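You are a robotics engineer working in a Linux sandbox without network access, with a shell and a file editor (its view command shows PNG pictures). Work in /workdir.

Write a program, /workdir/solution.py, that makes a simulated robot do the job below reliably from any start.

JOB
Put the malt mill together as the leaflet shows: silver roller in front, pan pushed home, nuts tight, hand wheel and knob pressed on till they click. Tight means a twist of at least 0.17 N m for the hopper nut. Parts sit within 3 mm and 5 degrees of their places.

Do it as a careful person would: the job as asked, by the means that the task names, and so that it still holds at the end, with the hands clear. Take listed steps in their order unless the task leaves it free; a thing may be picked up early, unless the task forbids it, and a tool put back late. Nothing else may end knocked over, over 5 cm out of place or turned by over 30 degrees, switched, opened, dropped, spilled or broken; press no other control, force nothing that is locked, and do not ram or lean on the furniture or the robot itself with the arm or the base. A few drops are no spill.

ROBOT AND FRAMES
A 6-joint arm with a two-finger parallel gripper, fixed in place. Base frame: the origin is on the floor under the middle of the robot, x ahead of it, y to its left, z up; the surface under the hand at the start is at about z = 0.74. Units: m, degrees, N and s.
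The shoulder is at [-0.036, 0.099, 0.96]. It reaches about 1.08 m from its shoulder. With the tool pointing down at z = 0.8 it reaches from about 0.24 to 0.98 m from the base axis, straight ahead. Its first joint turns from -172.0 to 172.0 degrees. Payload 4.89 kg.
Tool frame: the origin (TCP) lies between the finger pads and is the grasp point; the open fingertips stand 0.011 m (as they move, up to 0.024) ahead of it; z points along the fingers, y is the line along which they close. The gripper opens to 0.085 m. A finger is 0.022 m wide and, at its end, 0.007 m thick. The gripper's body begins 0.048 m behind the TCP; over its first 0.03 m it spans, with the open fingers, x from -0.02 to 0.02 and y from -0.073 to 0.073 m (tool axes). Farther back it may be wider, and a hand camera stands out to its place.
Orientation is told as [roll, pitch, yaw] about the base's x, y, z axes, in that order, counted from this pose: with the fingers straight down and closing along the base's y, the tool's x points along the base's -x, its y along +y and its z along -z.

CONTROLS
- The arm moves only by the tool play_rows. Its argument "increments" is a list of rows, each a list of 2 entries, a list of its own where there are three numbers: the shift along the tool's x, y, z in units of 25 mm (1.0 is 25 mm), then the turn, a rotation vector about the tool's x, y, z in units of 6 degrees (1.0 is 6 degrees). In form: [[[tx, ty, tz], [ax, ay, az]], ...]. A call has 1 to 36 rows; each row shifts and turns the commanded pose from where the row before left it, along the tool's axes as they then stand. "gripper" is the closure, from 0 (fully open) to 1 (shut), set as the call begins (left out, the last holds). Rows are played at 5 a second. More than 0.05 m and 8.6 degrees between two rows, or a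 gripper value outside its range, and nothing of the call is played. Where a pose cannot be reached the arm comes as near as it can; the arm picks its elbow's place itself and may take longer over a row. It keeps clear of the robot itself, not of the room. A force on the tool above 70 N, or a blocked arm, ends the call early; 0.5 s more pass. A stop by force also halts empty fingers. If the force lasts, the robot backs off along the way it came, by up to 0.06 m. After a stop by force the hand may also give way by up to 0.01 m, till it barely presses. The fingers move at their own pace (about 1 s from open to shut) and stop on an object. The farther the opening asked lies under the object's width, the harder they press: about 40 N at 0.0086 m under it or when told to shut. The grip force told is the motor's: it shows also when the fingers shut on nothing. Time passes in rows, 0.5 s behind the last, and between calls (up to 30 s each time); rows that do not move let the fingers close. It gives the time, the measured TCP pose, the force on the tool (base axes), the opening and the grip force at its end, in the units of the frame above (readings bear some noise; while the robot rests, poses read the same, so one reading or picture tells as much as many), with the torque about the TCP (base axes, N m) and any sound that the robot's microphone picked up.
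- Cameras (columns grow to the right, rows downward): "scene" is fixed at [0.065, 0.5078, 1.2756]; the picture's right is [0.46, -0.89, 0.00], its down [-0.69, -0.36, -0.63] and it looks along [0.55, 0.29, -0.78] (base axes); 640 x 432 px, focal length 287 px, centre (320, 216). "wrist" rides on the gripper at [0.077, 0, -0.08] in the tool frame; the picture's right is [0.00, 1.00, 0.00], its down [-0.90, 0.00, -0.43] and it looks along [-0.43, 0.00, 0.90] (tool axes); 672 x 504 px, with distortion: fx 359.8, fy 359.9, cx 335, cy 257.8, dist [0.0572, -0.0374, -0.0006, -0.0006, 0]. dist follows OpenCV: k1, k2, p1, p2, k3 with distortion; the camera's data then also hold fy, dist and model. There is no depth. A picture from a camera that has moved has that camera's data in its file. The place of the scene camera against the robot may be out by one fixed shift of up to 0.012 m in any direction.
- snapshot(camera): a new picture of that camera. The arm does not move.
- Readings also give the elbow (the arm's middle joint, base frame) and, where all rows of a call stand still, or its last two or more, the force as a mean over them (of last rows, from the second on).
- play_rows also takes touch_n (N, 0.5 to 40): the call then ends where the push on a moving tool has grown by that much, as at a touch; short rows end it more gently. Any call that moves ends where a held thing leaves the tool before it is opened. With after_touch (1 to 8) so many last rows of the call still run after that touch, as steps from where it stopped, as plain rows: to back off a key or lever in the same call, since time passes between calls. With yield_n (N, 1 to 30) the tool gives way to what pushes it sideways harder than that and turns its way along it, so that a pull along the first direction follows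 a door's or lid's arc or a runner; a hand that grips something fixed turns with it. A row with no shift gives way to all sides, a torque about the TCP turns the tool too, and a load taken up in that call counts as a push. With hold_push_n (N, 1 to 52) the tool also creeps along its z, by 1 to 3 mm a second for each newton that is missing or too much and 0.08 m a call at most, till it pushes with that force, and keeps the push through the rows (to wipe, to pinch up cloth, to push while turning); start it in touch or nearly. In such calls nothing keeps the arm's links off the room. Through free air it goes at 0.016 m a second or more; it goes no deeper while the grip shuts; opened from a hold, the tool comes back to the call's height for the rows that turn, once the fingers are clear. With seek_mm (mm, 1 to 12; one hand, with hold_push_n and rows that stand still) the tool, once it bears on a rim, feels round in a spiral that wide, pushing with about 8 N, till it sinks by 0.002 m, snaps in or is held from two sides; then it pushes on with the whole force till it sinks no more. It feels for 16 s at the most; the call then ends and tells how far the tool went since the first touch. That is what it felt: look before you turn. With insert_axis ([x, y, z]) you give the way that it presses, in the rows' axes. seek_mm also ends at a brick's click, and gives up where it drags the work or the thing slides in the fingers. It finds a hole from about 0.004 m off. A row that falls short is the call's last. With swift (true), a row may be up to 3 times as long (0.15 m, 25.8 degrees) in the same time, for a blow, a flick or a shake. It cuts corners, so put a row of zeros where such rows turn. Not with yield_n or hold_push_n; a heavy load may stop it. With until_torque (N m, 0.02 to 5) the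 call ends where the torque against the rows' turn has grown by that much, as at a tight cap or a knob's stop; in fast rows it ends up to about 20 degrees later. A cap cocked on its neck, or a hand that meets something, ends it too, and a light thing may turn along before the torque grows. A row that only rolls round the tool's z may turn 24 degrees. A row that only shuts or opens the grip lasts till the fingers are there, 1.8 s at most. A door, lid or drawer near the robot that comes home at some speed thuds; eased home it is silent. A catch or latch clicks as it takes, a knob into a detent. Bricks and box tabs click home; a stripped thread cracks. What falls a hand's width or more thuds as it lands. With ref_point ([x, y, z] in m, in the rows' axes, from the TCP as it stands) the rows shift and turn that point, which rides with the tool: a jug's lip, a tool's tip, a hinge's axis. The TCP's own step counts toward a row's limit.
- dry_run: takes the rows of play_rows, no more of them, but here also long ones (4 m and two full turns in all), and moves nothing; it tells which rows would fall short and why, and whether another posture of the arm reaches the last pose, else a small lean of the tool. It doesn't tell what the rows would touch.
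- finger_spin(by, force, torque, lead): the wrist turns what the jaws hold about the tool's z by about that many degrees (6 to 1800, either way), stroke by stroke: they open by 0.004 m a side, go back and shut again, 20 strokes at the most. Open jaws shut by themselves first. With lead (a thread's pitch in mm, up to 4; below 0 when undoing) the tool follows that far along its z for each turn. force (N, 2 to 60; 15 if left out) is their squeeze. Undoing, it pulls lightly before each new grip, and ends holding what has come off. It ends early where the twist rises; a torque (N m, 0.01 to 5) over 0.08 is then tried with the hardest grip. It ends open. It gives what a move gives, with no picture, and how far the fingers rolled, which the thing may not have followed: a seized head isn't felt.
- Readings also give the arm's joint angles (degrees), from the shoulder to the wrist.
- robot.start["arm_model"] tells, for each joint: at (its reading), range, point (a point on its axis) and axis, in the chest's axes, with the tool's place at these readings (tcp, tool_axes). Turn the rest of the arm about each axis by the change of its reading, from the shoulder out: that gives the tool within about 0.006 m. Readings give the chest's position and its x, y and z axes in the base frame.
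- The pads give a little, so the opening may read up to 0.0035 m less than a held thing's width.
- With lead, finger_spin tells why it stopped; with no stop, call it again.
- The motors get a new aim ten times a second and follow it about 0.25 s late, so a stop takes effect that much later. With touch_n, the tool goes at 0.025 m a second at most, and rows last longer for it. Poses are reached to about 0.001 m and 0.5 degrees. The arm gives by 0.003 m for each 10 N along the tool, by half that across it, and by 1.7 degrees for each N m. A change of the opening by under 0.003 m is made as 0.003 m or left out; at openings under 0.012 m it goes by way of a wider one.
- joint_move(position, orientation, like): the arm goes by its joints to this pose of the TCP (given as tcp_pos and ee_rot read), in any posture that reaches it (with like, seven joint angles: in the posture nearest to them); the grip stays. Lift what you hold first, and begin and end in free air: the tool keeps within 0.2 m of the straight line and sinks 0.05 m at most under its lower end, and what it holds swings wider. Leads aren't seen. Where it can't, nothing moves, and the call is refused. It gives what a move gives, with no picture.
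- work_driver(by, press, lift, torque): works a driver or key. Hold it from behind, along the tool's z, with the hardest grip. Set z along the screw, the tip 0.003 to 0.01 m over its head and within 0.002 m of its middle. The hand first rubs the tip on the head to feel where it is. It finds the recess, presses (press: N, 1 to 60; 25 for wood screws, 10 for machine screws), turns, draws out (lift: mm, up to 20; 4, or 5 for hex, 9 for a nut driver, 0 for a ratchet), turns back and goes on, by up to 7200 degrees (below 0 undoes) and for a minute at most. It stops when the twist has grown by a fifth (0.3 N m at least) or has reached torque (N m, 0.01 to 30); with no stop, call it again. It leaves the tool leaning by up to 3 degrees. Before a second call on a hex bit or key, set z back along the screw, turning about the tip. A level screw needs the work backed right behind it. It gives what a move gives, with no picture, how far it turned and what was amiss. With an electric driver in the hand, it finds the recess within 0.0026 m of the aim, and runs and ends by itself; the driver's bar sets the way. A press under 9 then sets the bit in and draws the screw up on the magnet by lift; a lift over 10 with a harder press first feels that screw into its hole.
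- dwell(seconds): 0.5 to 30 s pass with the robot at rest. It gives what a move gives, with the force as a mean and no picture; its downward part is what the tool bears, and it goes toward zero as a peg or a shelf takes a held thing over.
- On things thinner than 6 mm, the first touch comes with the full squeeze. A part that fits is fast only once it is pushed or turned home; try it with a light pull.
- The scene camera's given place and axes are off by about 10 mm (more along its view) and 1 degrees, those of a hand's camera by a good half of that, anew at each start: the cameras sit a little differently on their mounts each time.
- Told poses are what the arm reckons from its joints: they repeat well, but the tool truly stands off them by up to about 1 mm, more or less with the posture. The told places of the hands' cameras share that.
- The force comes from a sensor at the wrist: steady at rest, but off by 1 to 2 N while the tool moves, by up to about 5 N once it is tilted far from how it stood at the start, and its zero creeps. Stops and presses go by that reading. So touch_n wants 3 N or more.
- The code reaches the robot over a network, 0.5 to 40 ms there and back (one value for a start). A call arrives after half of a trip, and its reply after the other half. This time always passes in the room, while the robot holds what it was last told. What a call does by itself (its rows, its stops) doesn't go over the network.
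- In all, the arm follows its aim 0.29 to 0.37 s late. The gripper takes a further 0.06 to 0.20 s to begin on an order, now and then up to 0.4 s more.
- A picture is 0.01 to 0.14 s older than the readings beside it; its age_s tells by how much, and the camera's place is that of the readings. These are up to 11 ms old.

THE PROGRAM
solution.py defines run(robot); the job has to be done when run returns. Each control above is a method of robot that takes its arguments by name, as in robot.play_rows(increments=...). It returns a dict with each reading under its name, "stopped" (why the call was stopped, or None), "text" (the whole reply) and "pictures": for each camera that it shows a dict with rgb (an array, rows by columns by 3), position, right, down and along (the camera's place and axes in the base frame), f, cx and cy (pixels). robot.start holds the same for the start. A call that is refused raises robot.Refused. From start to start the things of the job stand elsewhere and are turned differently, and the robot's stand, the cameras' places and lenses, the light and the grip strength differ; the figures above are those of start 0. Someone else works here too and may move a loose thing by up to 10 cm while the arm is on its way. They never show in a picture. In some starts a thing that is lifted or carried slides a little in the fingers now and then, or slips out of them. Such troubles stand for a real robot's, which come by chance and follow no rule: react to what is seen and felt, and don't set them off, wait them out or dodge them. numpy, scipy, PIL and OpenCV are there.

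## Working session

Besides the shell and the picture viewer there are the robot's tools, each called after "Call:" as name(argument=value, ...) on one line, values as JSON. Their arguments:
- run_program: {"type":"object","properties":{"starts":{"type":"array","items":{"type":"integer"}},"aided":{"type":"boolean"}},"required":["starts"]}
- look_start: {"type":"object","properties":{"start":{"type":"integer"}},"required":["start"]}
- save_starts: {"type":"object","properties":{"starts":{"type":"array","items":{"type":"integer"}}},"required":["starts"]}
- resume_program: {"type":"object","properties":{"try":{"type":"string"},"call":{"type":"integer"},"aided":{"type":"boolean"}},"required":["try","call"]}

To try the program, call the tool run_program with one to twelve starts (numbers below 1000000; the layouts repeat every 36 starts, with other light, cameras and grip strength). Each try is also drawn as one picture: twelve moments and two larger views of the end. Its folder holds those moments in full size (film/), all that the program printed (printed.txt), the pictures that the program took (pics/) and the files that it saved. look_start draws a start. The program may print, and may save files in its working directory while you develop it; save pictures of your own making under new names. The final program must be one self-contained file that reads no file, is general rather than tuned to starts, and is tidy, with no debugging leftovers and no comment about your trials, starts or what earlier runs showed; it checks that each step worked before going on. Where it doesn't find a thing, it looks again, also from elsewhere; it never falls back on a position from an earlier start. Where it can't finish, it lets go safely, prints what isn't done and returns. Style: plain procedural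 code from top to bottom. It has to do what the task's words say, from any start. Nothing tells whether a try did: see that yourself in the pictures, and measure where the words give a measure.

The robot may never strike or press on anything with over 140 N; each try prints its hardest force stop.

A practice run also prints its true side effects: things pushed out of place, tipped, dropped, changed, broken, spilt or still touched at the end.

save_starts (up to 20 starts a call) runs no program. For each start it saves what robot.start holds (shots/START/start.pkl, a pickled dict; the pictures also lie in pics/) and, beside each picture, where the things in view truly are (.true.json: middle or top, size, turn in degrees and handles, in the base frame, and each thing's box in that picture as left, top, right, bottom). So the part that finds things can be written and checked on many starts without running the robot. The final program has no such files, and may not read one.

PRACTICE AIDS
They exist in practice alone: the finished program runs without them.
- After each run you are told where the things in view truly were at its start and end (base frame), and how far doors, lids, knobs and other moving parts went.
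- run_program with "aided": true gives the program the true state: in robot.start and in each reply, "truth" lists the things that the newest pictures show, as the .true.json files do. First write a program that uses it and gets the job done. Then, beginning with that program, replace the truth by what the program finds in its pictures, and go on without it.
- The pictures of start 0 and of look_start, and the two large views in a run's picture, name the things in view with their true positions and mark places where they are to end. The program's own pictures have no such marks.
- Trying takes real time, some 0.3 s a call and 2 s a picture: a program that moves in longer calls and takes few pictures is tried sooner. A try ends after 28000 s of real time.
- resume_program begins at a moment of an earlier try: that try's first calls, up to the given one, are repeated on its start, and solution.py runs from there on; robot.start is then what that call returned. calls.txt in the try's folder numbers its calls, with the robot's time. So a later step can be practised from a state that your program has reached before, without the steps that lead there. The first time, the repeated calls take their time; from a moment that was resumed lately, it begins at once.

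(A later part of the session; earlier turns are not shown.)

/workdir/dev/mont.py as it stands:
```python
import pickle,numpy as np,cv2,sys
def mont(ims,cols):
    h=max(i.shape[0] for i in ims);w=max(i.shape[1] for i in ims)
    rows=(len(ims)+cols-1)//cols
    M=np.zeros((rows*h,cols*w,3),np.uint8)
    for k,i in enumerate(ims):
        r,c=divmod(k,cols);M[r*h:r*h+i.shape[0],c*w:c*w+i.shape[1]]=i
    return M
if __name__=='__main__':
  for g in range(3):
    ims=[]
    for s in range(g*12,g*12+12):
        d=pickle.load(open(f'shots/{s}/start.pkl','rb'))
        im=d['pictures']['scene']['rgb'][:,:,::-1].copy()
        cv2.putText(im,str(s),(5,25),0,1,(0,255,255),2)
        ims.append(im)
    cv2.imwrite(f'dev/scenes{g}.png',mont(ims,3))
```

View /workdir/dev/scenes1.png

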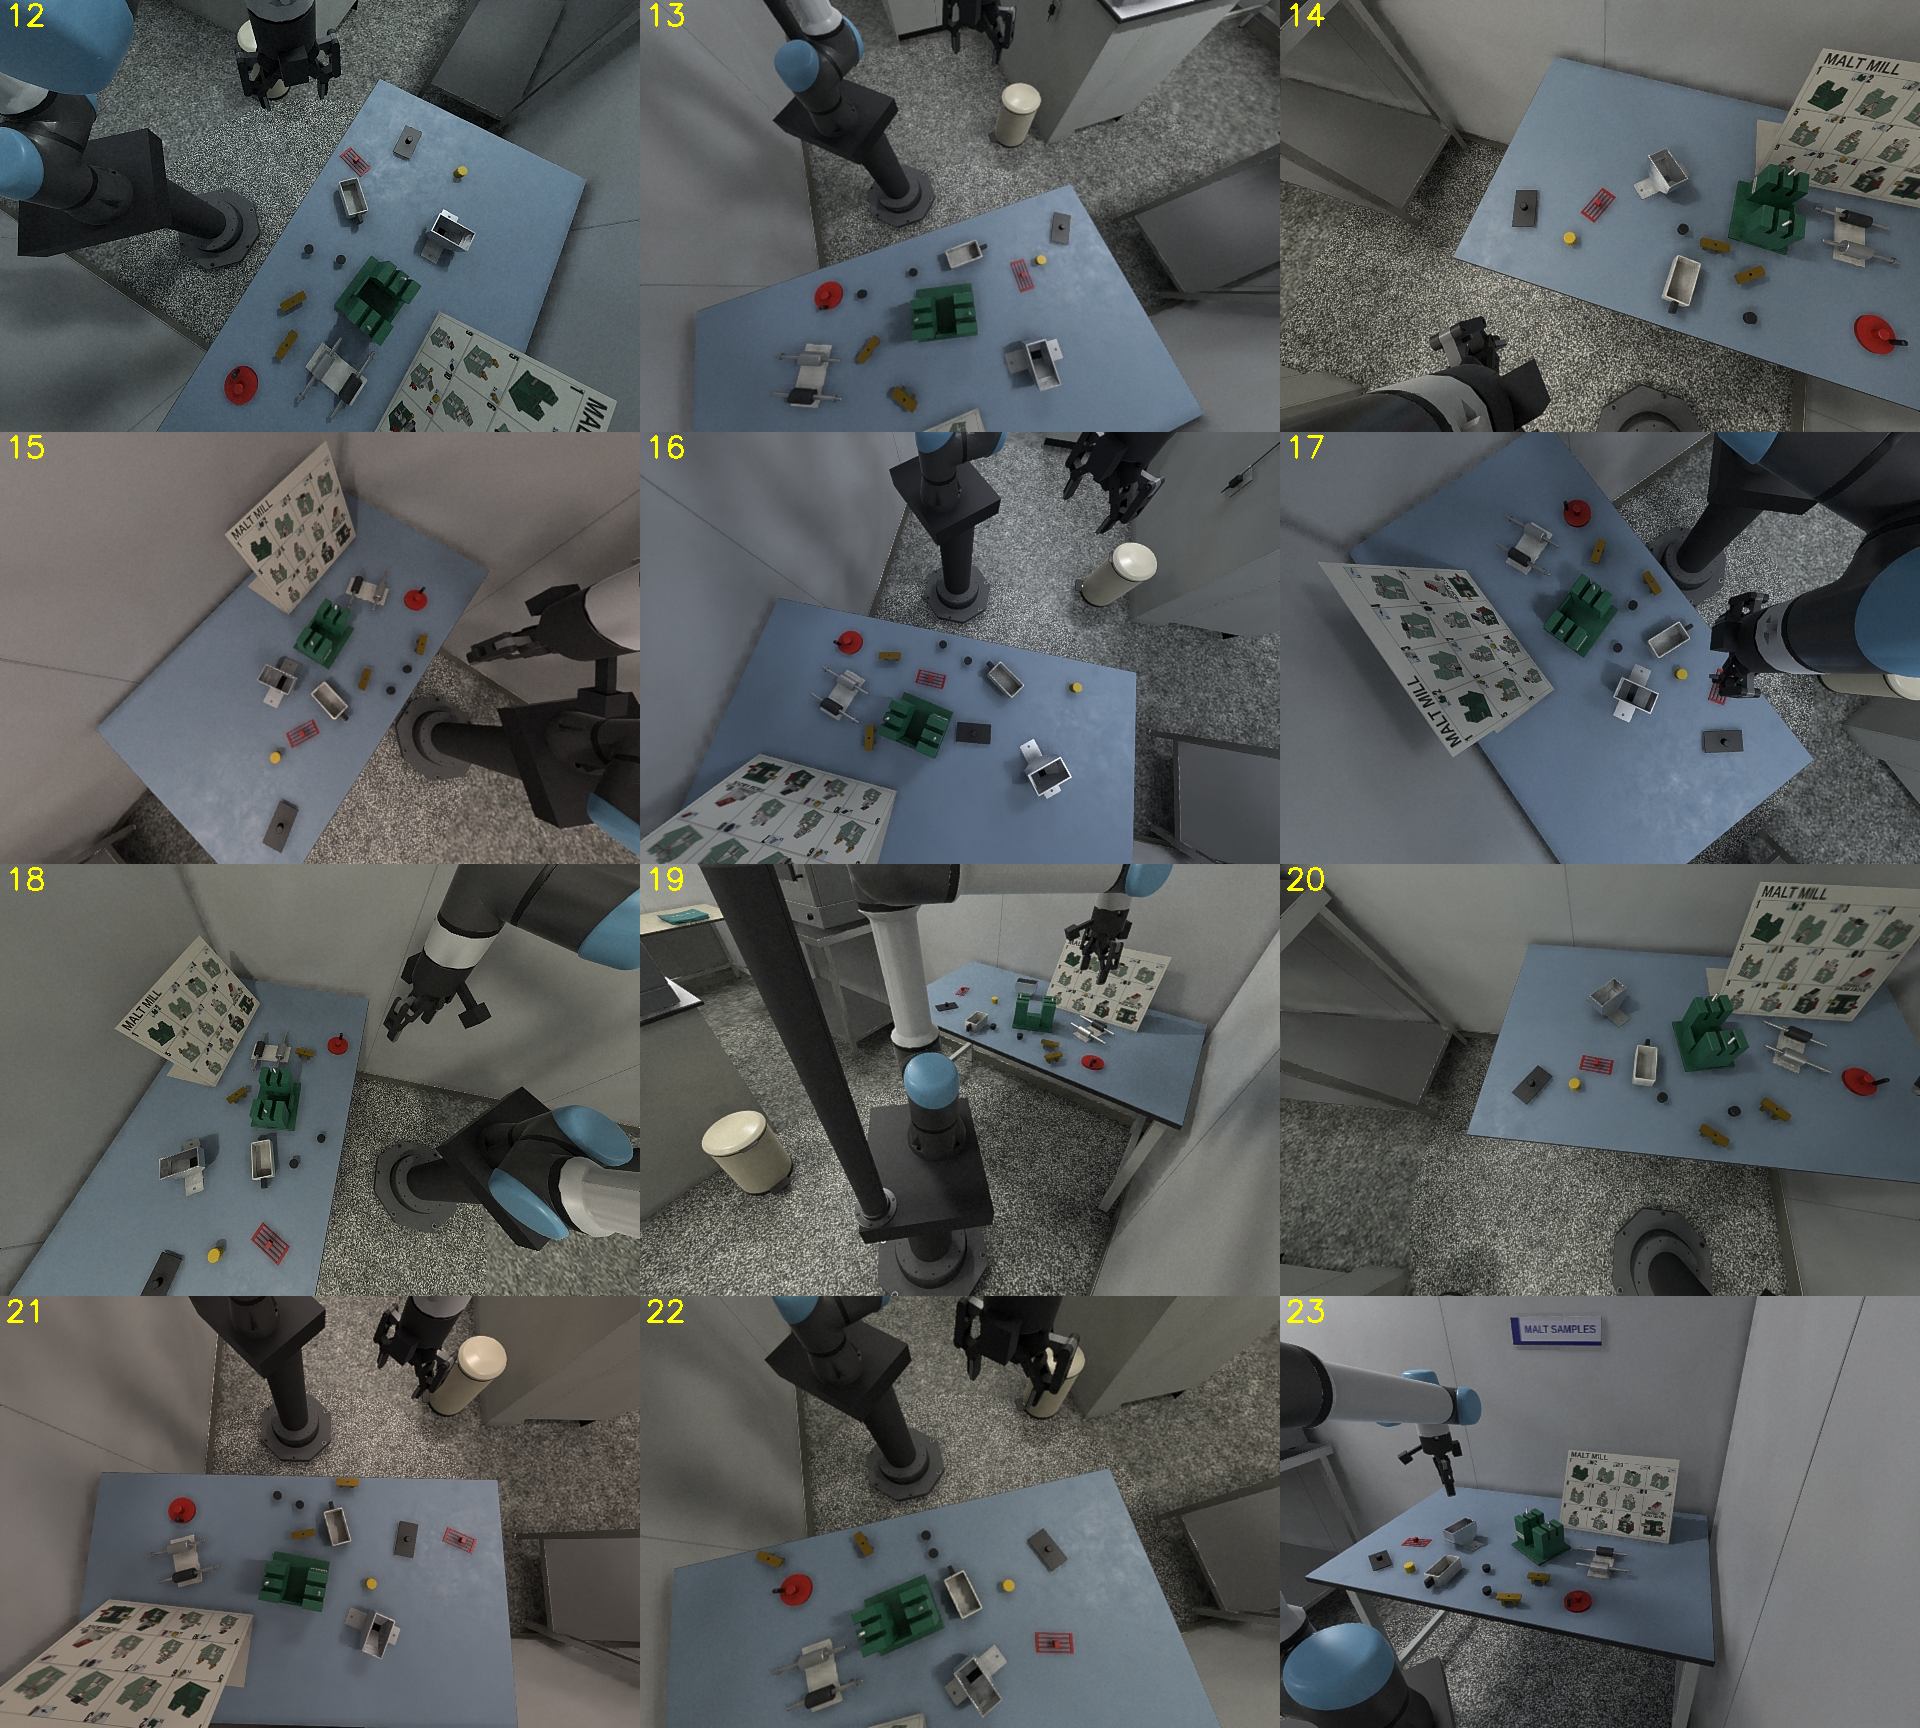

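View /workdir/dev/scenes2.png

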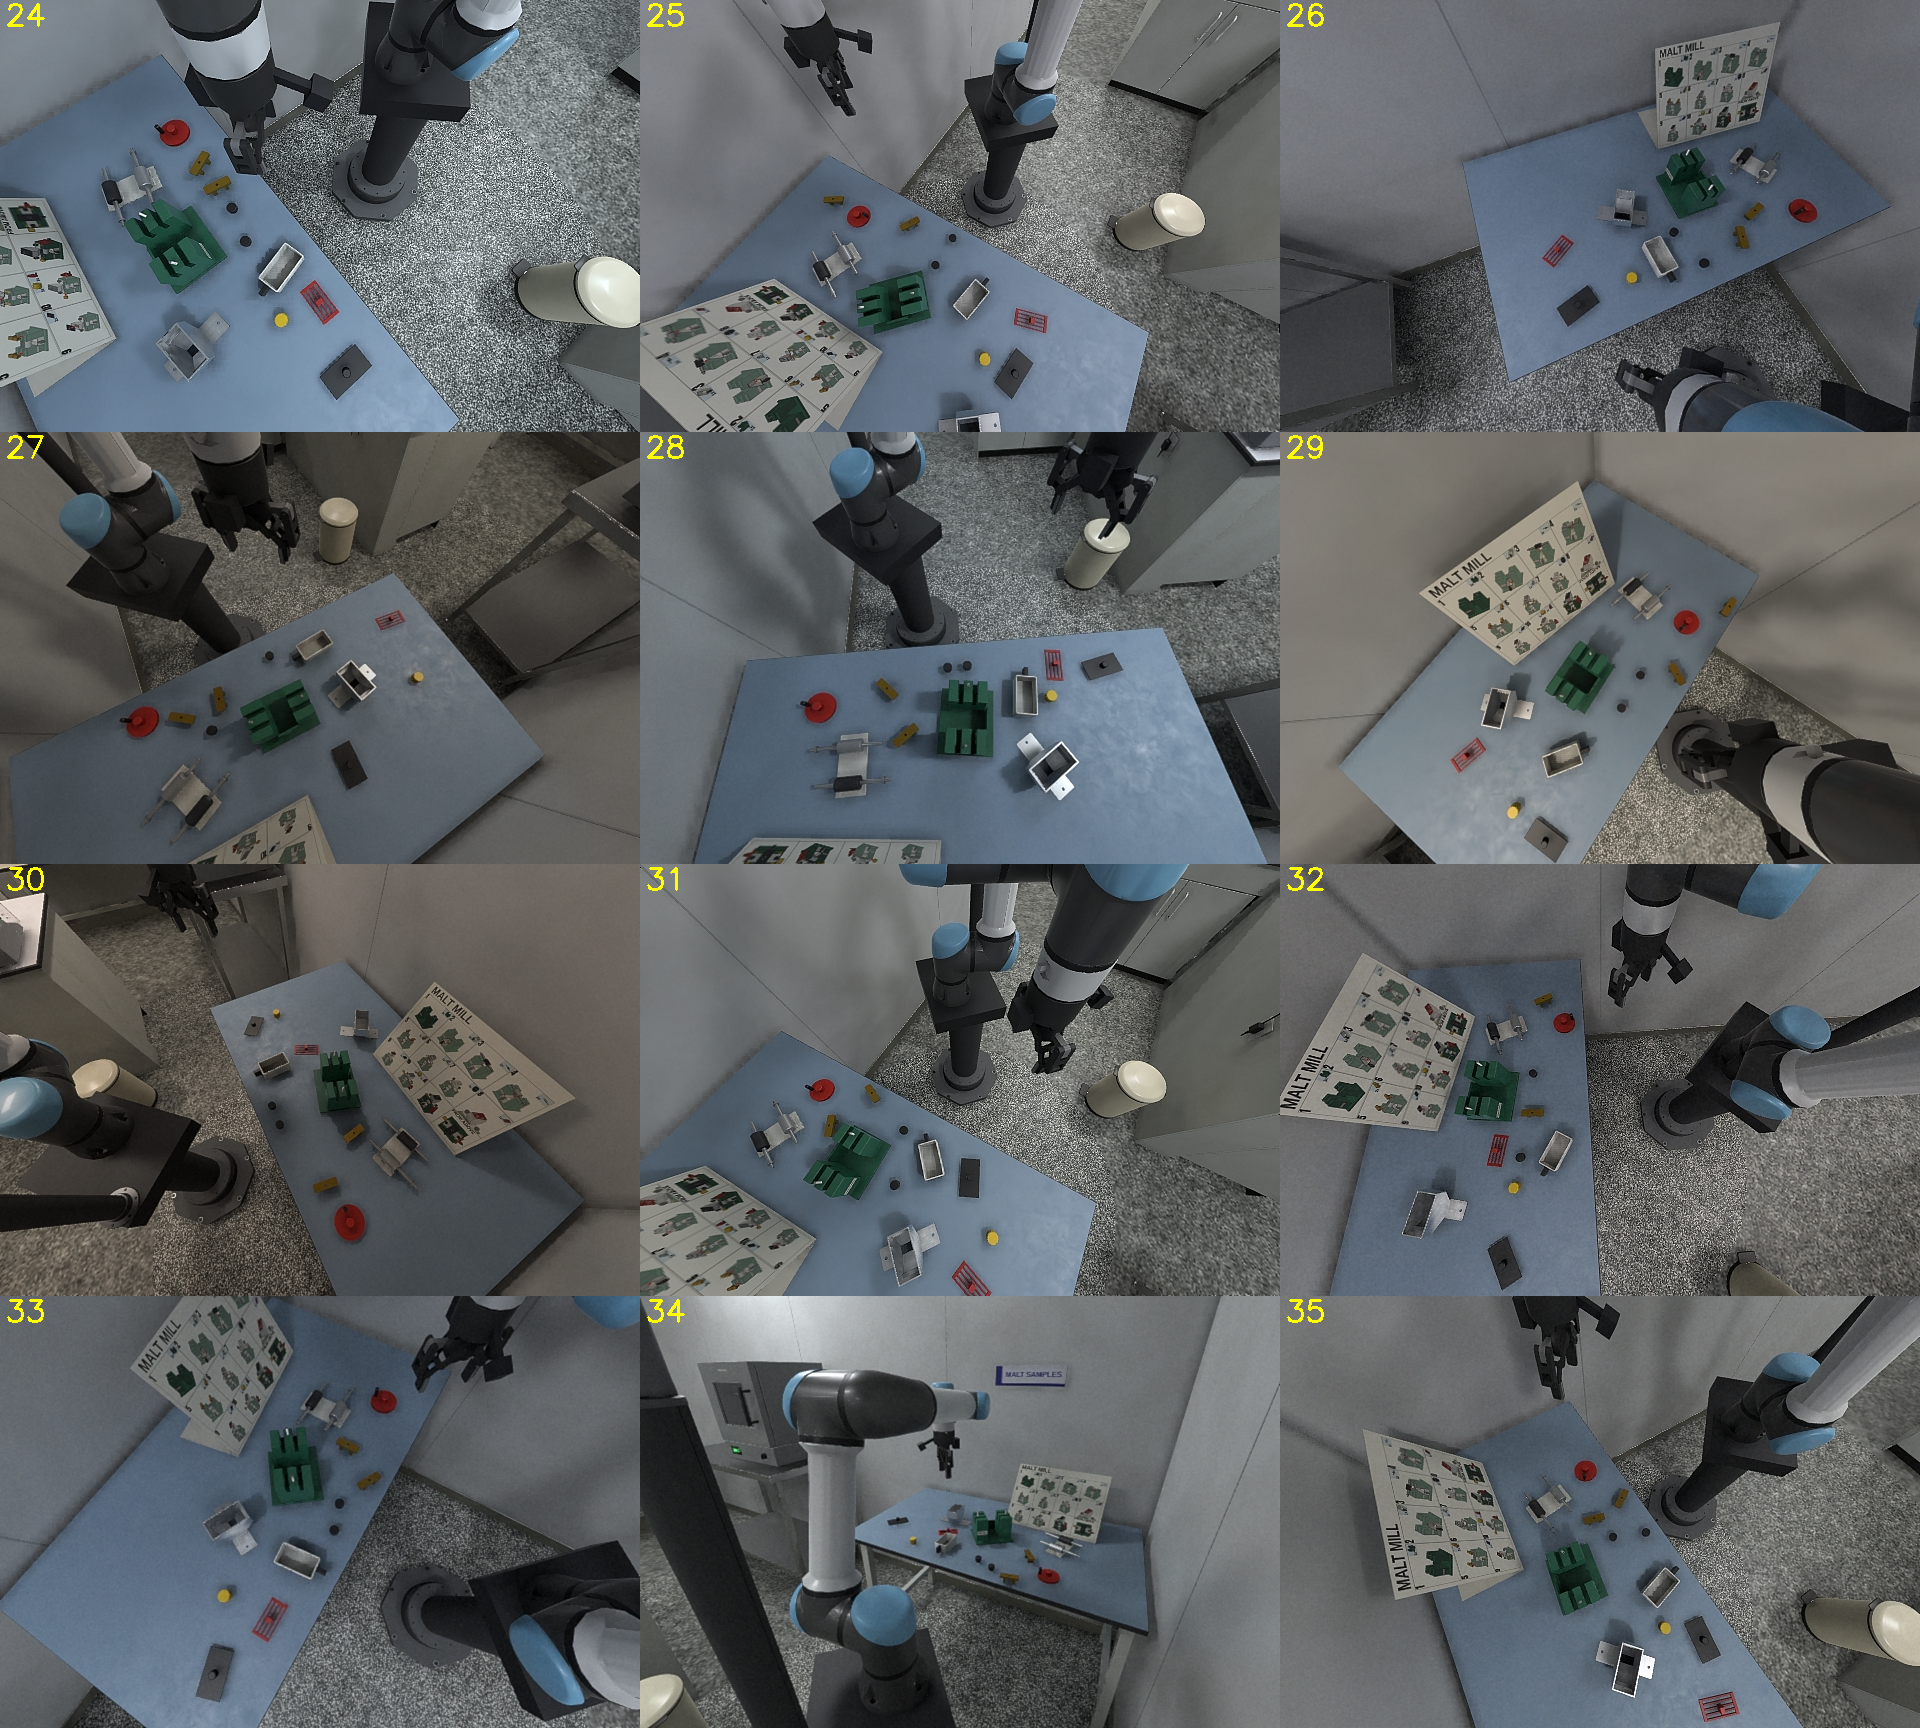

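```bash
cd /workdir; cat > dev/lib0.py <<'E'
import numpy as np, json, pickle
from scipy.spatial.transform import Rotation as Rot
R0=np.diag([-1.,1,-1])
class G: pass
g=G()
def rz(d): return Rot.from_euler('z',d,degrees=True).as_matrix()
def ry(d): return Rot.from_euler('y',d,degrees=True).as_matrix()
def rx(d): return Rot.from_euler('x',d,degrees=True).as_matrix()
def note(r):
    g.r=r
    if 'tcp_pos' in r:
        g.p=np.array(r['tcp_pos']); g.R=Rot.from_euler('xyz',r['ee_rot'],degrees=True).as_matrix()@R0
    return r
def rows_to(p0,Ra,p1,Rb,step=0.04,astep=8):
    rv=Rot.from_matrix(Ra.T@Rb).as_rotvec()
    n=max(1,int(np.ceil(max(np.linalg.norm(p1-p0)/step,np.degrees(np.linalg.norm(rv))/astep))))
    rows=[];R=Ra
    for i in range(n):
        rows.append([list(map(float,R.T@(p1-p0)/n/0.025)),list(map(float,np.degrees(rv)/n/6))])
        R=R@Rot.from_rotvec(rv/n).as_matrix()
    return rows
def move(p,R=None,step=0.04,astep=8,**kw):
    R=g.R if R is None else R
    rows=rows_to(g.p,g.R,np.array(p,float),R,step,astep)
    while rows:
        r=note(g.robot.play_rows(increments=rows[:36],**kw)); rows=rows[36:]
        if r['stopped']: print('STOP',r['stopped']);break
    return r
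def grip(c,n=1):
    return note(g.robot.play_rows(increments=[[[0,0,0],[0,0,0]]]*n,gripper=c))
def down(yaw): return rz(yaw)@R0
def cam_pose(target,dist,az,el):
    # camera looks at target along azimuth az, el below the horizon
    R=rz(az)@ry(-(64.5-el))@R0
    along=R@np.array([-0.43,0,0.903])
    return np.array(target)-dist*along-R@np.array([0.077,0,-0.08]),R
def snap(name=None,cam='wrist'):
    r=g.robot.snapshot(camera=cam)
    pic=r['pictures'][cam]
    if name: pickle.dump(dict(pic=pic,p=g.p,R=g.R,truth=r.get('truth')),open(name+'.pkl','wb'))
    return pic
E
cat > dev/e1.py <<'E'
def run(robot):
    g.robot=robot; note(robot.start)
    print(robot.start.get('truth'))
    c=robot.start['pictures']['scene']
    def hit(u,v,z=0.74):
        d=c['along']+c['right']*(u-c['cx'])/c['f']+c['down']*(v-c['cy'])/c['f']
        return c['position']+d*(z-c['position'][2])/d[2]
    a=hit(347,179); b=hit(487,152)
    print(a,b)
    ex=(b-a)/np.linalg.norm(b-a); n=np.array([-ex[1],ex[0],0])
    az=np.degrees(np.arctan2(n[1],n[0]))
    m=(a+b)/2
    r=move(*cam_pose(m+n*0.05+[0,0,0.2],0.45,az,40))
    print(r['text']); print(r.keys(), r['pictures'].keys())
    snap('leaf0')
    k=0
    for z in (0.28,0.18,0.10):
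        for s in (-0.12,0,0.12):
            r=move(*cam_pose(m+ex*s+n*0.25*z+[0,0,z],0.24,az,35 if z>0.15 else 45))
            print(r['text'])
            k+=1;snap('leaf%d'%k)
E
cat dev/lib0.py dev/e1.py > solution.py; python3 - <<'E'
import pickle,numpy as np
c=pickle.load(open('/workdir/shots/0/start.pkl','rb'))['pictures']['scene']
def ray(u,v): return c['along']+c['right']*(u-c['cx'])/c['f']+c['down']*(v-c['cy'])/c['f']
def hit(u,v,z=0.74):
    d=ray(u,v)
    return c['position']+d*(z-c['position'][2])/d[2]
print(hit(347,179),hit(487,152))
for z in (0.95,1.0,1.05,1.1): print(hit(330,44,z))
E
```

```text
[0.5912559  0.70172405 0.74      ] [0.88342641 0.38618261 0.74      ]
[0.85742885 0.89070748 0.95      ]
[0.73574137 0.83190719 1.        ]
[0.61405389 0.7731069  1.05      ]
[0.49236642 0.71430662 1.1       ]
```

Call:
run_program(starts=[0], aided=true)

```text
start 0: the program ran to its end; ended at 17 s after 20 calls; force stops 0; side effects: none; picture: runs/004_start0/film.png
truly, at the start (base frame, m): mill frame middle [0.434, 0.632, 0.808], turned 132.0 degrees; grist pan middle [0.172, 0.571, 0.761], turned -66.0 degrees; drive roller middle [0.59, 0.418, 0.762], turned -161.0 degrees; idle roller middle [0.661, 0.466, 0.762], turned -161.0 degrees; bearing keeper middle [0.409, 0.417, 0.755], turned -35.0 degrees; bearing keeper middle [0.45, 0.372, 0.755], turned 142.0 degrees; malt hopper middle [0.312, 0.882, 0.777], turned -107.0 degrees; finger guard middle [0.085, 0.678, 0.751], turned 65.0 degrees; hopper lid middle [0.029, 0.952, 0.753], turned -166.0 degrees; hopper nut middle [0.244, 0.493, 0.752], turned 148.0 degrees; hopper nut middle [0.314, 0.597, 0.752], turned -80.0 degrees; hand wheel middle [0.494, 0.232, 0.76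], turned 112.0 degrees; roller knob middle [0.167, 0.801, 0.753], turned -26.0 degrees; roller rest middle [0.626, 0.442, 0.745], turned -71.0 degrees
truly, at the end (base frame, m): mill frame middle [0.434, 0.632, 0.808], turned 132.0 degrees; grist pan middle [0.172, 0.571, 0.761], turned -66.0 degrees; drive roller middle [0.59, 0.418, 0.762], turned -161.0 degrees; idle roller middle [0.661, 0.466, 0.762], turned -161.0 degrees; bearing keeper middle [0.409, 0.417, 0.755], turned -35.0 degrees; bearing keeper middle [0.45, 0.372, 0.755], turned 142.0 degrees; malt hopper middle [0.312, 0.882, 0.777], turned -107.0 degrees; finger guard middle [0.085, 0.678, 0.751], turned 65.0 degrees; hopper lid middle [0.029, 0.952, 0.753], turned -166.0 degrees; hopper nut middle [0.244, 0.493, 0.752], turned 148.0 degrees; hopper nut middle [0.314, 0.597, 0.752], turned -80.0 degrees; hand wheel middle [0.494, 0.232, 0.76], turned 112.0 degrees; roller knob middle [0.167, 0.801, 0.753], turned -26.0 degrees; mill leaflet middle [0.776, 0.625, 0.873], turned -40.0 degrees; roller rest middle [0.626, 0.442, 0.745], turned -71.0 degrees
ee_rot: [-0.1, -29.7, 42.7]
force: [0.4, -0.3, -0.6]
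torque: [0.08, 0.03, 0.01]
grip_width: 0.0851
finger_force: 0.1
joint angles: [36.7, 33.4, 0.0, 75.8, 138.8, 87.1, -5.2]
elbow: [0.2439, 0.146, 1.3151]
joints allow a turn about the tool's z of: [180.0, -170.0]
chest position: [0.0001, 0.0001, 0.9599]
chest axes: [[1.0, 0.0001, 0.0], [-0.0001, 1.0, 0.0], [0.0, 0.0, 1.0]]
time_s: 10.9
tcp_pos: [0.705, 0.5131, 1.0263]
ee_rot: [0.1, -29.7, 42.7]
force: [-0.3, 0.0, -0.7]
torque: [0.02, -0.05, -0.04]
grip_width: 0.0851
finger_force: 0.0
joint angles: [26.8, 33.3, 0.0, 75.6, 137.6, 82.1, -13.9]
elbow: [0.2651, 0.1109, 1.315]
joints allow a turn about the tool's z of: [190.0, -160.0]
chest position: [0.0001, 0.0001, 0.9599]
chest axes: [[1.0, -0.0001, 0.0], [0.0001, 1.0, 0.0], [0.0, 0.0, 1.0]]
time_s: 12.2
tcp_pos: [0.7863, 0.4257, 1.0261]
ee_rot: [0.1, -29.2, 43.2]
force: [-0.1, 0.3, -0.5]
torque: [-0.01, -0.02, -0.06]
grip_width: 0.0851
finger_force: 0.0
joint angles: [17.7, 36.0, 0.0, 70.5, 133.2, 77.8, -22.6]
elbow: [0.2961, 0.082, 1.304]
joints allow a turn about the tool's z of: [190.0, -150.0]
chest position: [0.0001, 0.0001, 0.9599]
chest axes: [[1.0, -0.0001, 0.0], [0.0001, 1.0, 0.0], [0.0, 0.0, 1.0]]
time_s: 14.4
tcp_pos: [0.6234, 0.6022, 0.9592]
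ee_rot: [-0.3, -19.4, 42.6]
force: [-0.7, 0.2, -0.6]
torque: [0.03, -0.11, -0.03]
grip_width: 0.0851
finger_force: 0.2
joint angles: [37.1, 39.4, 0.0, 70.7, 129.4, 88.5, -5.2]
elbow: [0.2711, 0.168, 1.2891]
joints allow a turn about the tool's z of: [180.0, -170.0]
chest position: [0.0, 0.0002, 0.9599]
chest axes: [[1.0, 0.0001, 0.0], [-0.0001, 1.0, -0.0001], [0.0, 0.0001, 1.0]]
time_s: 15.9
tcp_pos: [0.7041, 0.5129, 0.9601]
ee_rot: [-0.1, -19.5, 42.6]
force: [-0.3, 0.2, -0.2]
torque: [-0.02, -0.04, -0.03]
grip_width: 0.0851
finger_force: 0.0
joint angles: [27.7, 39.1, 0.0, 71.0, 128.9, 85.2, -14.1]
elbow: [0.294, 0.1311, 1.29]
joints allow a turn about the tool's z of: [190.0, -160.0]
chest position: [0.0001, 0.0001, 0.9599]
chest axes: [[1.0, -0.0001, 0.0], [0.0001, 1.0, 0.0], [0.0, 0.0, 1.0]]
time_s: 17.2
tcp_pos: [0.7859, 0.4252, 0.9601]
ee_rot: [0.4, -19.6, 43.0]
force: [0.2, 0.1, -0.6]
torque: [0.0, 0.01, -0.01]
grip_width: 0.0851
finger_force: 0.1
joint angles: [18.8, 41.7, 0.0, 66.2, 125.6, 81.7, -22.9]
elbow: [0.325, 0.0979, 1.278]
joints allow a turn about the tool's z of: [190.0, -150.0]
chest position: [0.0001, 0.0001, 0.9599]
chest axes: [[1.0, -0.0001, 0.0], [0.0001, 1.0, 0.0], [0.0, 0.0, 1.0]]
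```

```bash
cd /workdir; ls -R runs/004_start0 | head -70; cat runs/004_start0/calls.txt | head -5; head -c 600 runs/004_start0/printed.txt; grep -n dict_keys runs/004_start0/printed.txt
```

```text
runs/004_start0:
calls.txt
film
film.png
leaf0.pkl
leaf1.pkl
leaf2.pkl
leaf3.pkl
leaf4.pkl
leaf5.pkl
leaf6.pkl
leaf7.pkl
leaf8.pkl
leaf9.pkl
pics
printed.txt
solution.py

runs/004_start0/film:
00_0s.png
01_0s.png
02_6s.png
03_6s.png
04_6s.png
05_11s.png
06_11s.png
07_16s.png
08_16s.png
09_16s.png
10_17s.png
11_17s.png

runs/004_start0/pics:
000_scene.json
000_scene.png
000_wrist.json
000_wrist.png
002_wrist.json
002_wrist.png
004_wrist.json
004_wrist.png
007_wrist.json
007_wrist.png
009_wrist.json
009_wrist.png
011_wrist.json
011_wrist.png
014_wrist.json
014_wrist.png
016_wrist.json
016_wrist.png
018_wrist.json
018_wrist.png
020_wrist.json
020_wrist.png
023_wrist.json
023_wrist.png
1 2.2 s play_rows
2 2.2 s snapshot
3 4.1 s play_rows
4 4.1 s snapshot
5 5.6 s play_rows
[{'name': 'mill frame', 'centre': [0.434, 0.632, 0.808], 'size': [0.166, 0.14, 0.137], 'yaw': 132.0, 'tilt': 0, 'foot_top_z': [0.74, 0.877]}, {'name': 'grist pan', 'centre': [0.172, 0.571, 0.761], 'size': [0.055, 0.126, 0.042], 'yaw': -66.0, 'tilt': 0, 'foot_top_z': [0.74, 0.782]}, {'name': 'drive roller', 'centre': [0.59, 0.418, 0.762], 'size': [0.032, 0.032, 0.175], 'yaw': -161.0, 'tilt': 90, 'foot_top_z': [0.745, 0.779]}, {'name': 'idle roller', 'centre': [0.661, 0.466, 0.762], 'size': [0.032, 0.032, 0.175], 'yaw': -161.0, 'tilt': 90, 'foot_top_z': [0.745, 0.779]}, {'name': 'bearing keeper'15:dict_keys(['stopped', 'text', 'time_s', 'tcp_pos', 'ee_rot', 'force', 'torque', 'grip_width', 'finger_force', 'joint angles', 'elbow', "joints allow a turn about the tool's z of", 'chest position', 'chest axes', 'truth',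 'pictures']) dict_keys([])
```

View /workdir/runs/004_start0/pics/002_wrist.png

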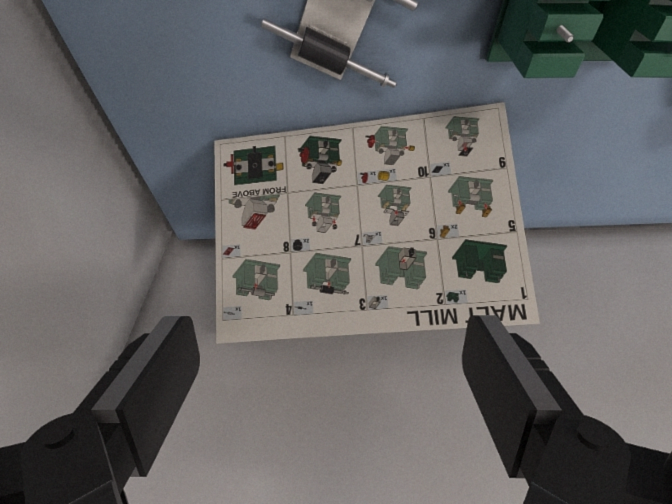

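```bash
cd /workdir; python3 - <<'E'
import pickle,cv2,sys
sys.path.insert(0,'dev')
from mont import mont
ims=[pickle.load(open(f'runs/004_start0/leaf{k}.pkl','rb'))['pic']['rgb'][:340,:,::-1] for k in range(1,10)]
cv2.imwrite('dev/v.png',mont(ims,3))
E
```

```text
(no output)
```

View /workdir/dev/v.png

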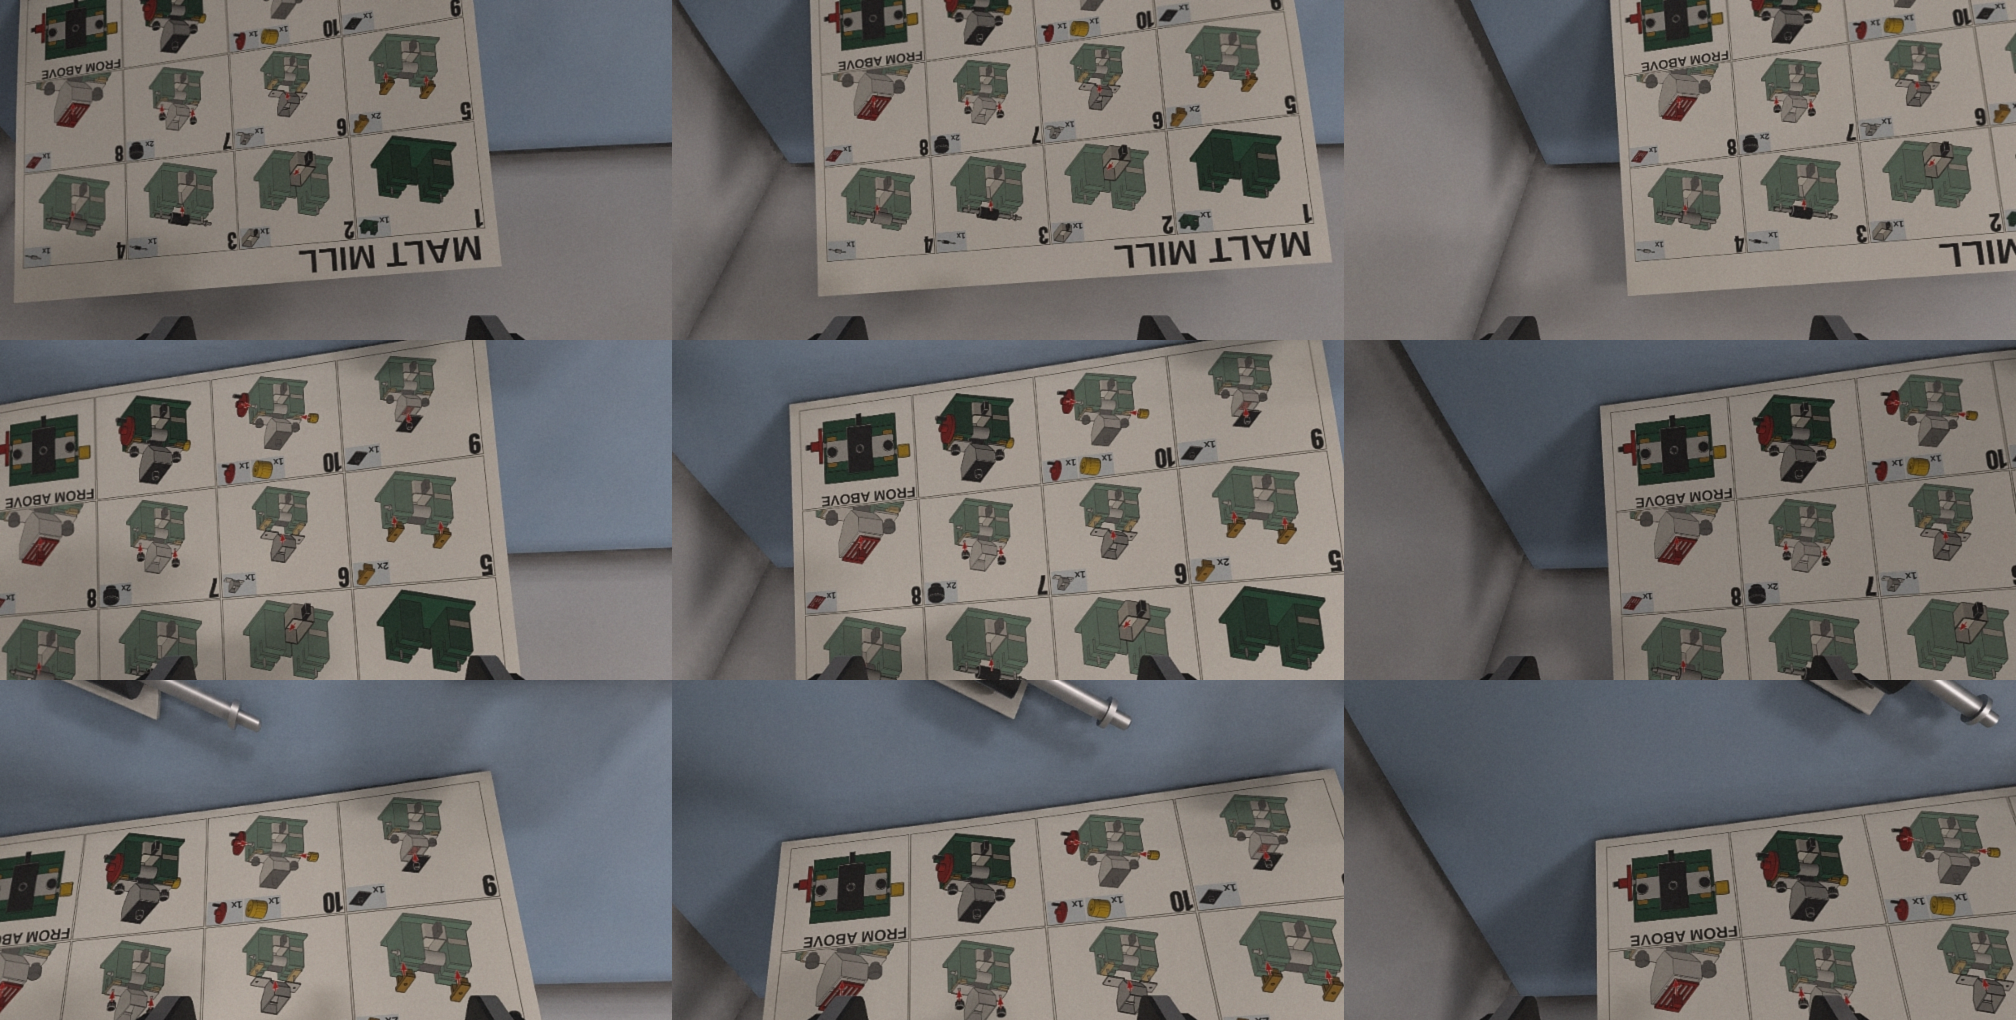

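```bash
cd /workdir; cat > dev/geo.py <<'E'
import numpy as np,cv2,pickle
def K_of(c): return np.array([[c['f'],0,c['cx']],[0,c.get('fy',c['f']),c['cy']],[0,0,1.]])
def Rc(c): return np.array([c['right'],c['down'],c['along']],float)
def ray(c,uv):
    uv=np.array(uv,float).reshape(-1,1,2)
    n=cv2.undistortPoints(uv,K_of(c),np.array(c.get('dist',[0,0,0,0,0.]),float)).reshape(-1,2)
    d=np.c_[n,np.ones(len(n))]@Rc(c)
    return d/np.linalg.norm(d,axis=1)[:,None]
def proj(c,P):
    P=np.array(P,float).reshape(-1,3)
    q=(P-c['position'])@Rc(c).T
    x=q[:,0]/q[:,2];y=q[:,1]/q[:,2];r2=x*x+y*y
    k1,k2,p1,p2,k3=c.get('dist',[0]*5)
    r2c=np.minimum(r2,2.0)
    s=1+k1*r2c+k2*r2c**2+k3*r2c**3
    xd=x*s+2*p1*x*y+p2*(r2+2*x*x);yd=y*s+p1*(r2+2*y*y)+2*p2*x*y
    return np.c_[c['f']*xd+c['cx'],c.get('fy',c['f'])*yd+c['cy']]
def hit(c,uv,z):
    d=ray(c,uv);return c['position']+d*((z-c['position'][2])/d[:,2])[:,None]
def tri(obs):
    A=np.zeros((3,3));b=np.zeros(3)
    for c,uv in obs:
        d=ray(c,uv)[0];M=np.eye(3)-np.outer(d,d);A+=M;b+=M@c['position']
    return np.linalg.solve(A,b)
def L(p): return pickle.load(open(p,'rb'))
def ortho(c,o,ex,ey,w,h,res):
    X,Y=np.meshgrid(np.arange(-w/2,w/2,res),np.arange(-h/2,h/2,res))
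    P=np.array(o)+X[...,None]*np.array(ex)+Y[...,None]*np.array(ey)
    uv=proj(c,P).reshape(X.shape+(2,)).astype(np.float32)
    return cv2.remap(c['rgb'],uv[...,0],uv[...,1],cv2.INTER_CUBIC)
E
python3 - <<'E'
import sys;sys.path.insert(0,'/workdir/dev')
from geo import *
c={k:L(f'/workdir/runs/004_start0/leaf{k}.pkl')['pic'] for k in range(10)}
print(tri([(c[0],(216,343)),(c[1],(14,302)),(c[3],(1627-1344,296))]))
print(tri([(c[0],(539,323)),(c[1],(501,266)),(c[2],(1332-672,262))]))
print(tri([(c[0],(215,140)),(c[8],(781-672,841-680)),(c[9],(1596-1344,841-680))]))
print(tri([(c[0],(504,103)),(c[7],(490,771-680)),(c[8],(1334-672,768-680))]))
E
```

```text
[0.97257526 0.53359767 0.99668455]
[0.64416819 0.79824979 1.00008832]
[0.87049321 0.41566413 0.74154688]
[0.54782158 0.68268806 0.74067908]
```

```bash
cd /workdir; cat > dev/e2.py <<'E'
def run(robot):
    g.robot=robot; note(robot.start)
    TL=np.array([0.644,0.798,1.0]);TR=np.array([0.970,0.532,0.998]);BL=np.array([0.548,0.683,0.741])
    ex=TR-TL;ey=BL-TL
    az=50.5
    move([0.6,0.5,1.1],down(az))
    k=0
    for j,v in enumerate((0.27,0.55,0.83)):
        for u in (0.14,0.38,0.62,0.86):
            t=TL+ex*u+ey*v
            p,R=cam_pose(t,0.165,az,42 if j<2 else 52)
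            p=p+R@np.array([-0.02,0,0])*0
            move(p,R)
            snap('leaf%d'%k);k+=1
    move([0.6,0.5,1.05],down(az))
    F=np.array([0.434,0.632,0.81])
    k=0
    for a,el,d in ((42,64,0.26),(42,35,0.24),(132,64,0.26),(132,40,0.24),(222,64,0.26),(222,45,0.25)):
        move(g.p*[1,1,0]+[0,0,1.0])
        p,R=cam_pose(F,d,a,el)
        move(p*[1,1,0]+[0,0,1.0],R)
        move(p,R); snap('frame%d'%k);k+=1
    move(g.p*[1,1,0]+[0,0,1.0])
    move([0.4,0.5,1.0],down(90))
    T=robot.start['truth']
    for i,t in enumerate(T[1:]):
        c=np.array(t['centre'])
        az=np.degrees(np.arctan2(c[1],c[0]))
        for j,(da,el) in enumerate(((0,80),(40,50),(-50,50))):
            p,R=cam_pose(c,0.2 if max(t['size'])>0.1 else 0.16,az+da,el)
            move(g.p*[1,1,0]+[0,0,0.96])
            move(p*[1,1,0]+[0,0,0.96],R)
            move(p,R); snap('part%d_%d'%(i,j))
E
cat dev/lib0.py dev/e2.py > solution.py
```

```text
(no output)
```

Call:
run_program(starts=[0], aided=true)

```text
start 0: the program ran to its end; ended at 267 s after 208 calls; force stops 0; side effects: none; picture: runs/005_start0/film.png
truly, at the start (base frame, m): mill frame middle [0.434, 0.632, 0.808], turned 132.0 degrees; grist pan middle [0.172, 0.571, 0.761], turned -66.0 degrees; drive roller middle [0.59, 0.418, 0.762], turned -161.0 degrees; idle roller middle [0.661, 0.466, 0.762], turned -161.0 degrees; bearing keeper middle [0.409, 0.417, 0.755], turned -35.0 degrees; bearing keeper middle [0.45, 0.372, 0.755], turned 142.0 degrees; malt hopper middle [0.312, 0.882, 0.777], turned -107.0 degrees; finger guard middle [0.085, 0.678, 0.751], turned 65.0 degrees; hopper lid middle [0.029, 0.952, 0.753], turned -166.0 degrees; hopper nut middle [0.244, 0.493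, 0.752], turned 148.0 degrees; hopper nut middle [0.314, 0.597, 0.752], turned -80.0 degrees; hand wheel middle [0.494, 0.232, 0.76], turned 112.0 degrees; roller knob middle [0.167, 0.801, 0.753], turned -26.0 degrees; roller rest middle [0.626, 0.442, 0.745], turned -71.0 degrees
truly, at the end (base frame, m): mill frame middle [0.434, 0.632, 0.808], turned 132.0 degrees; grist pan middle [0.172, 0.571, 0.761], turned -66.0 degrees; drive roller middle [0.59, 0.418, 0.762], turned -161.0 degrees; idle roller middle [0.661, 0.466, 0.762], turned -161.0 degrees; bearing keeper middle [0.409, 0.417, 0.755], turned -35.0 degrees; bearing keeper middle [0.45, 0.372, 0.755], turned 142.0 degrees; malt hopper middle [0.312, 0.882, 0.777], turned -107.0 degrees; finger guard middle [0.085, 0.678, 0.751], turned 65.0 degrees; hopper lid middle [0.029, 0.952, 0.753], turned -166.0 degrees; hopper nut middle [0.244, 0.493, 0.752], turned 148.0 degrees; hopper nut middle [0.314, 0.597, 0.752], turned -80.0 degrees; hand wheel middle [0.494, 0.232, 0.76], turned 112.0 degrees; roller knob middle [0.167, 0.801, 0.753], turned -26.0 degrees; roller rest middle [0.626, 0.442, 0.745], turned -71.0 degrees; mill leaflet middle [0.776, 0.625, 0.873], turned -40.0 degrees
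```

```bash
cd /workdir; python3 - <<'E'
import sys;sys.path.insert(0,'/workdir/dev')
from geo import *
from mont import mont
TL=np.array([0.644,0.798,1.0]);TR=np.array([0.970,0.532,0.998]);BL=np.array([0.548,0.683,0.741])
ex=TR-TL;ey=BL-TL
ims=[];k=0
for v in (0.27,0.55,0.83):
    for u in (0.14,0.38,0.62,0.86):
        c=L(f'runs/005_start0/leaf{k}.pkl')['pic'];k+=1
        im=ortho(c,TL+ex*u+ey*v,ex/np.linalg.norm(ex),ey/np.linalg.norm(ey),0.105,0.095,0.00022)
        ims.append(np.clip(im[:,:,::-1]*1.5,0,255).astype(np.uint8))
cv2.imwrite('dev/v.png',mont(ims,4))
ims=[L(f'runs/005_start0/frame{k}.pkl')['pic']['rgb'][:,:,::-1] for k in range(6)]
cv2.imwrite('dev/v2.png',np.clip(mont(ims,3)*1.4,0,255).astype(np.uint8))
E
```

```text
(no output)
```

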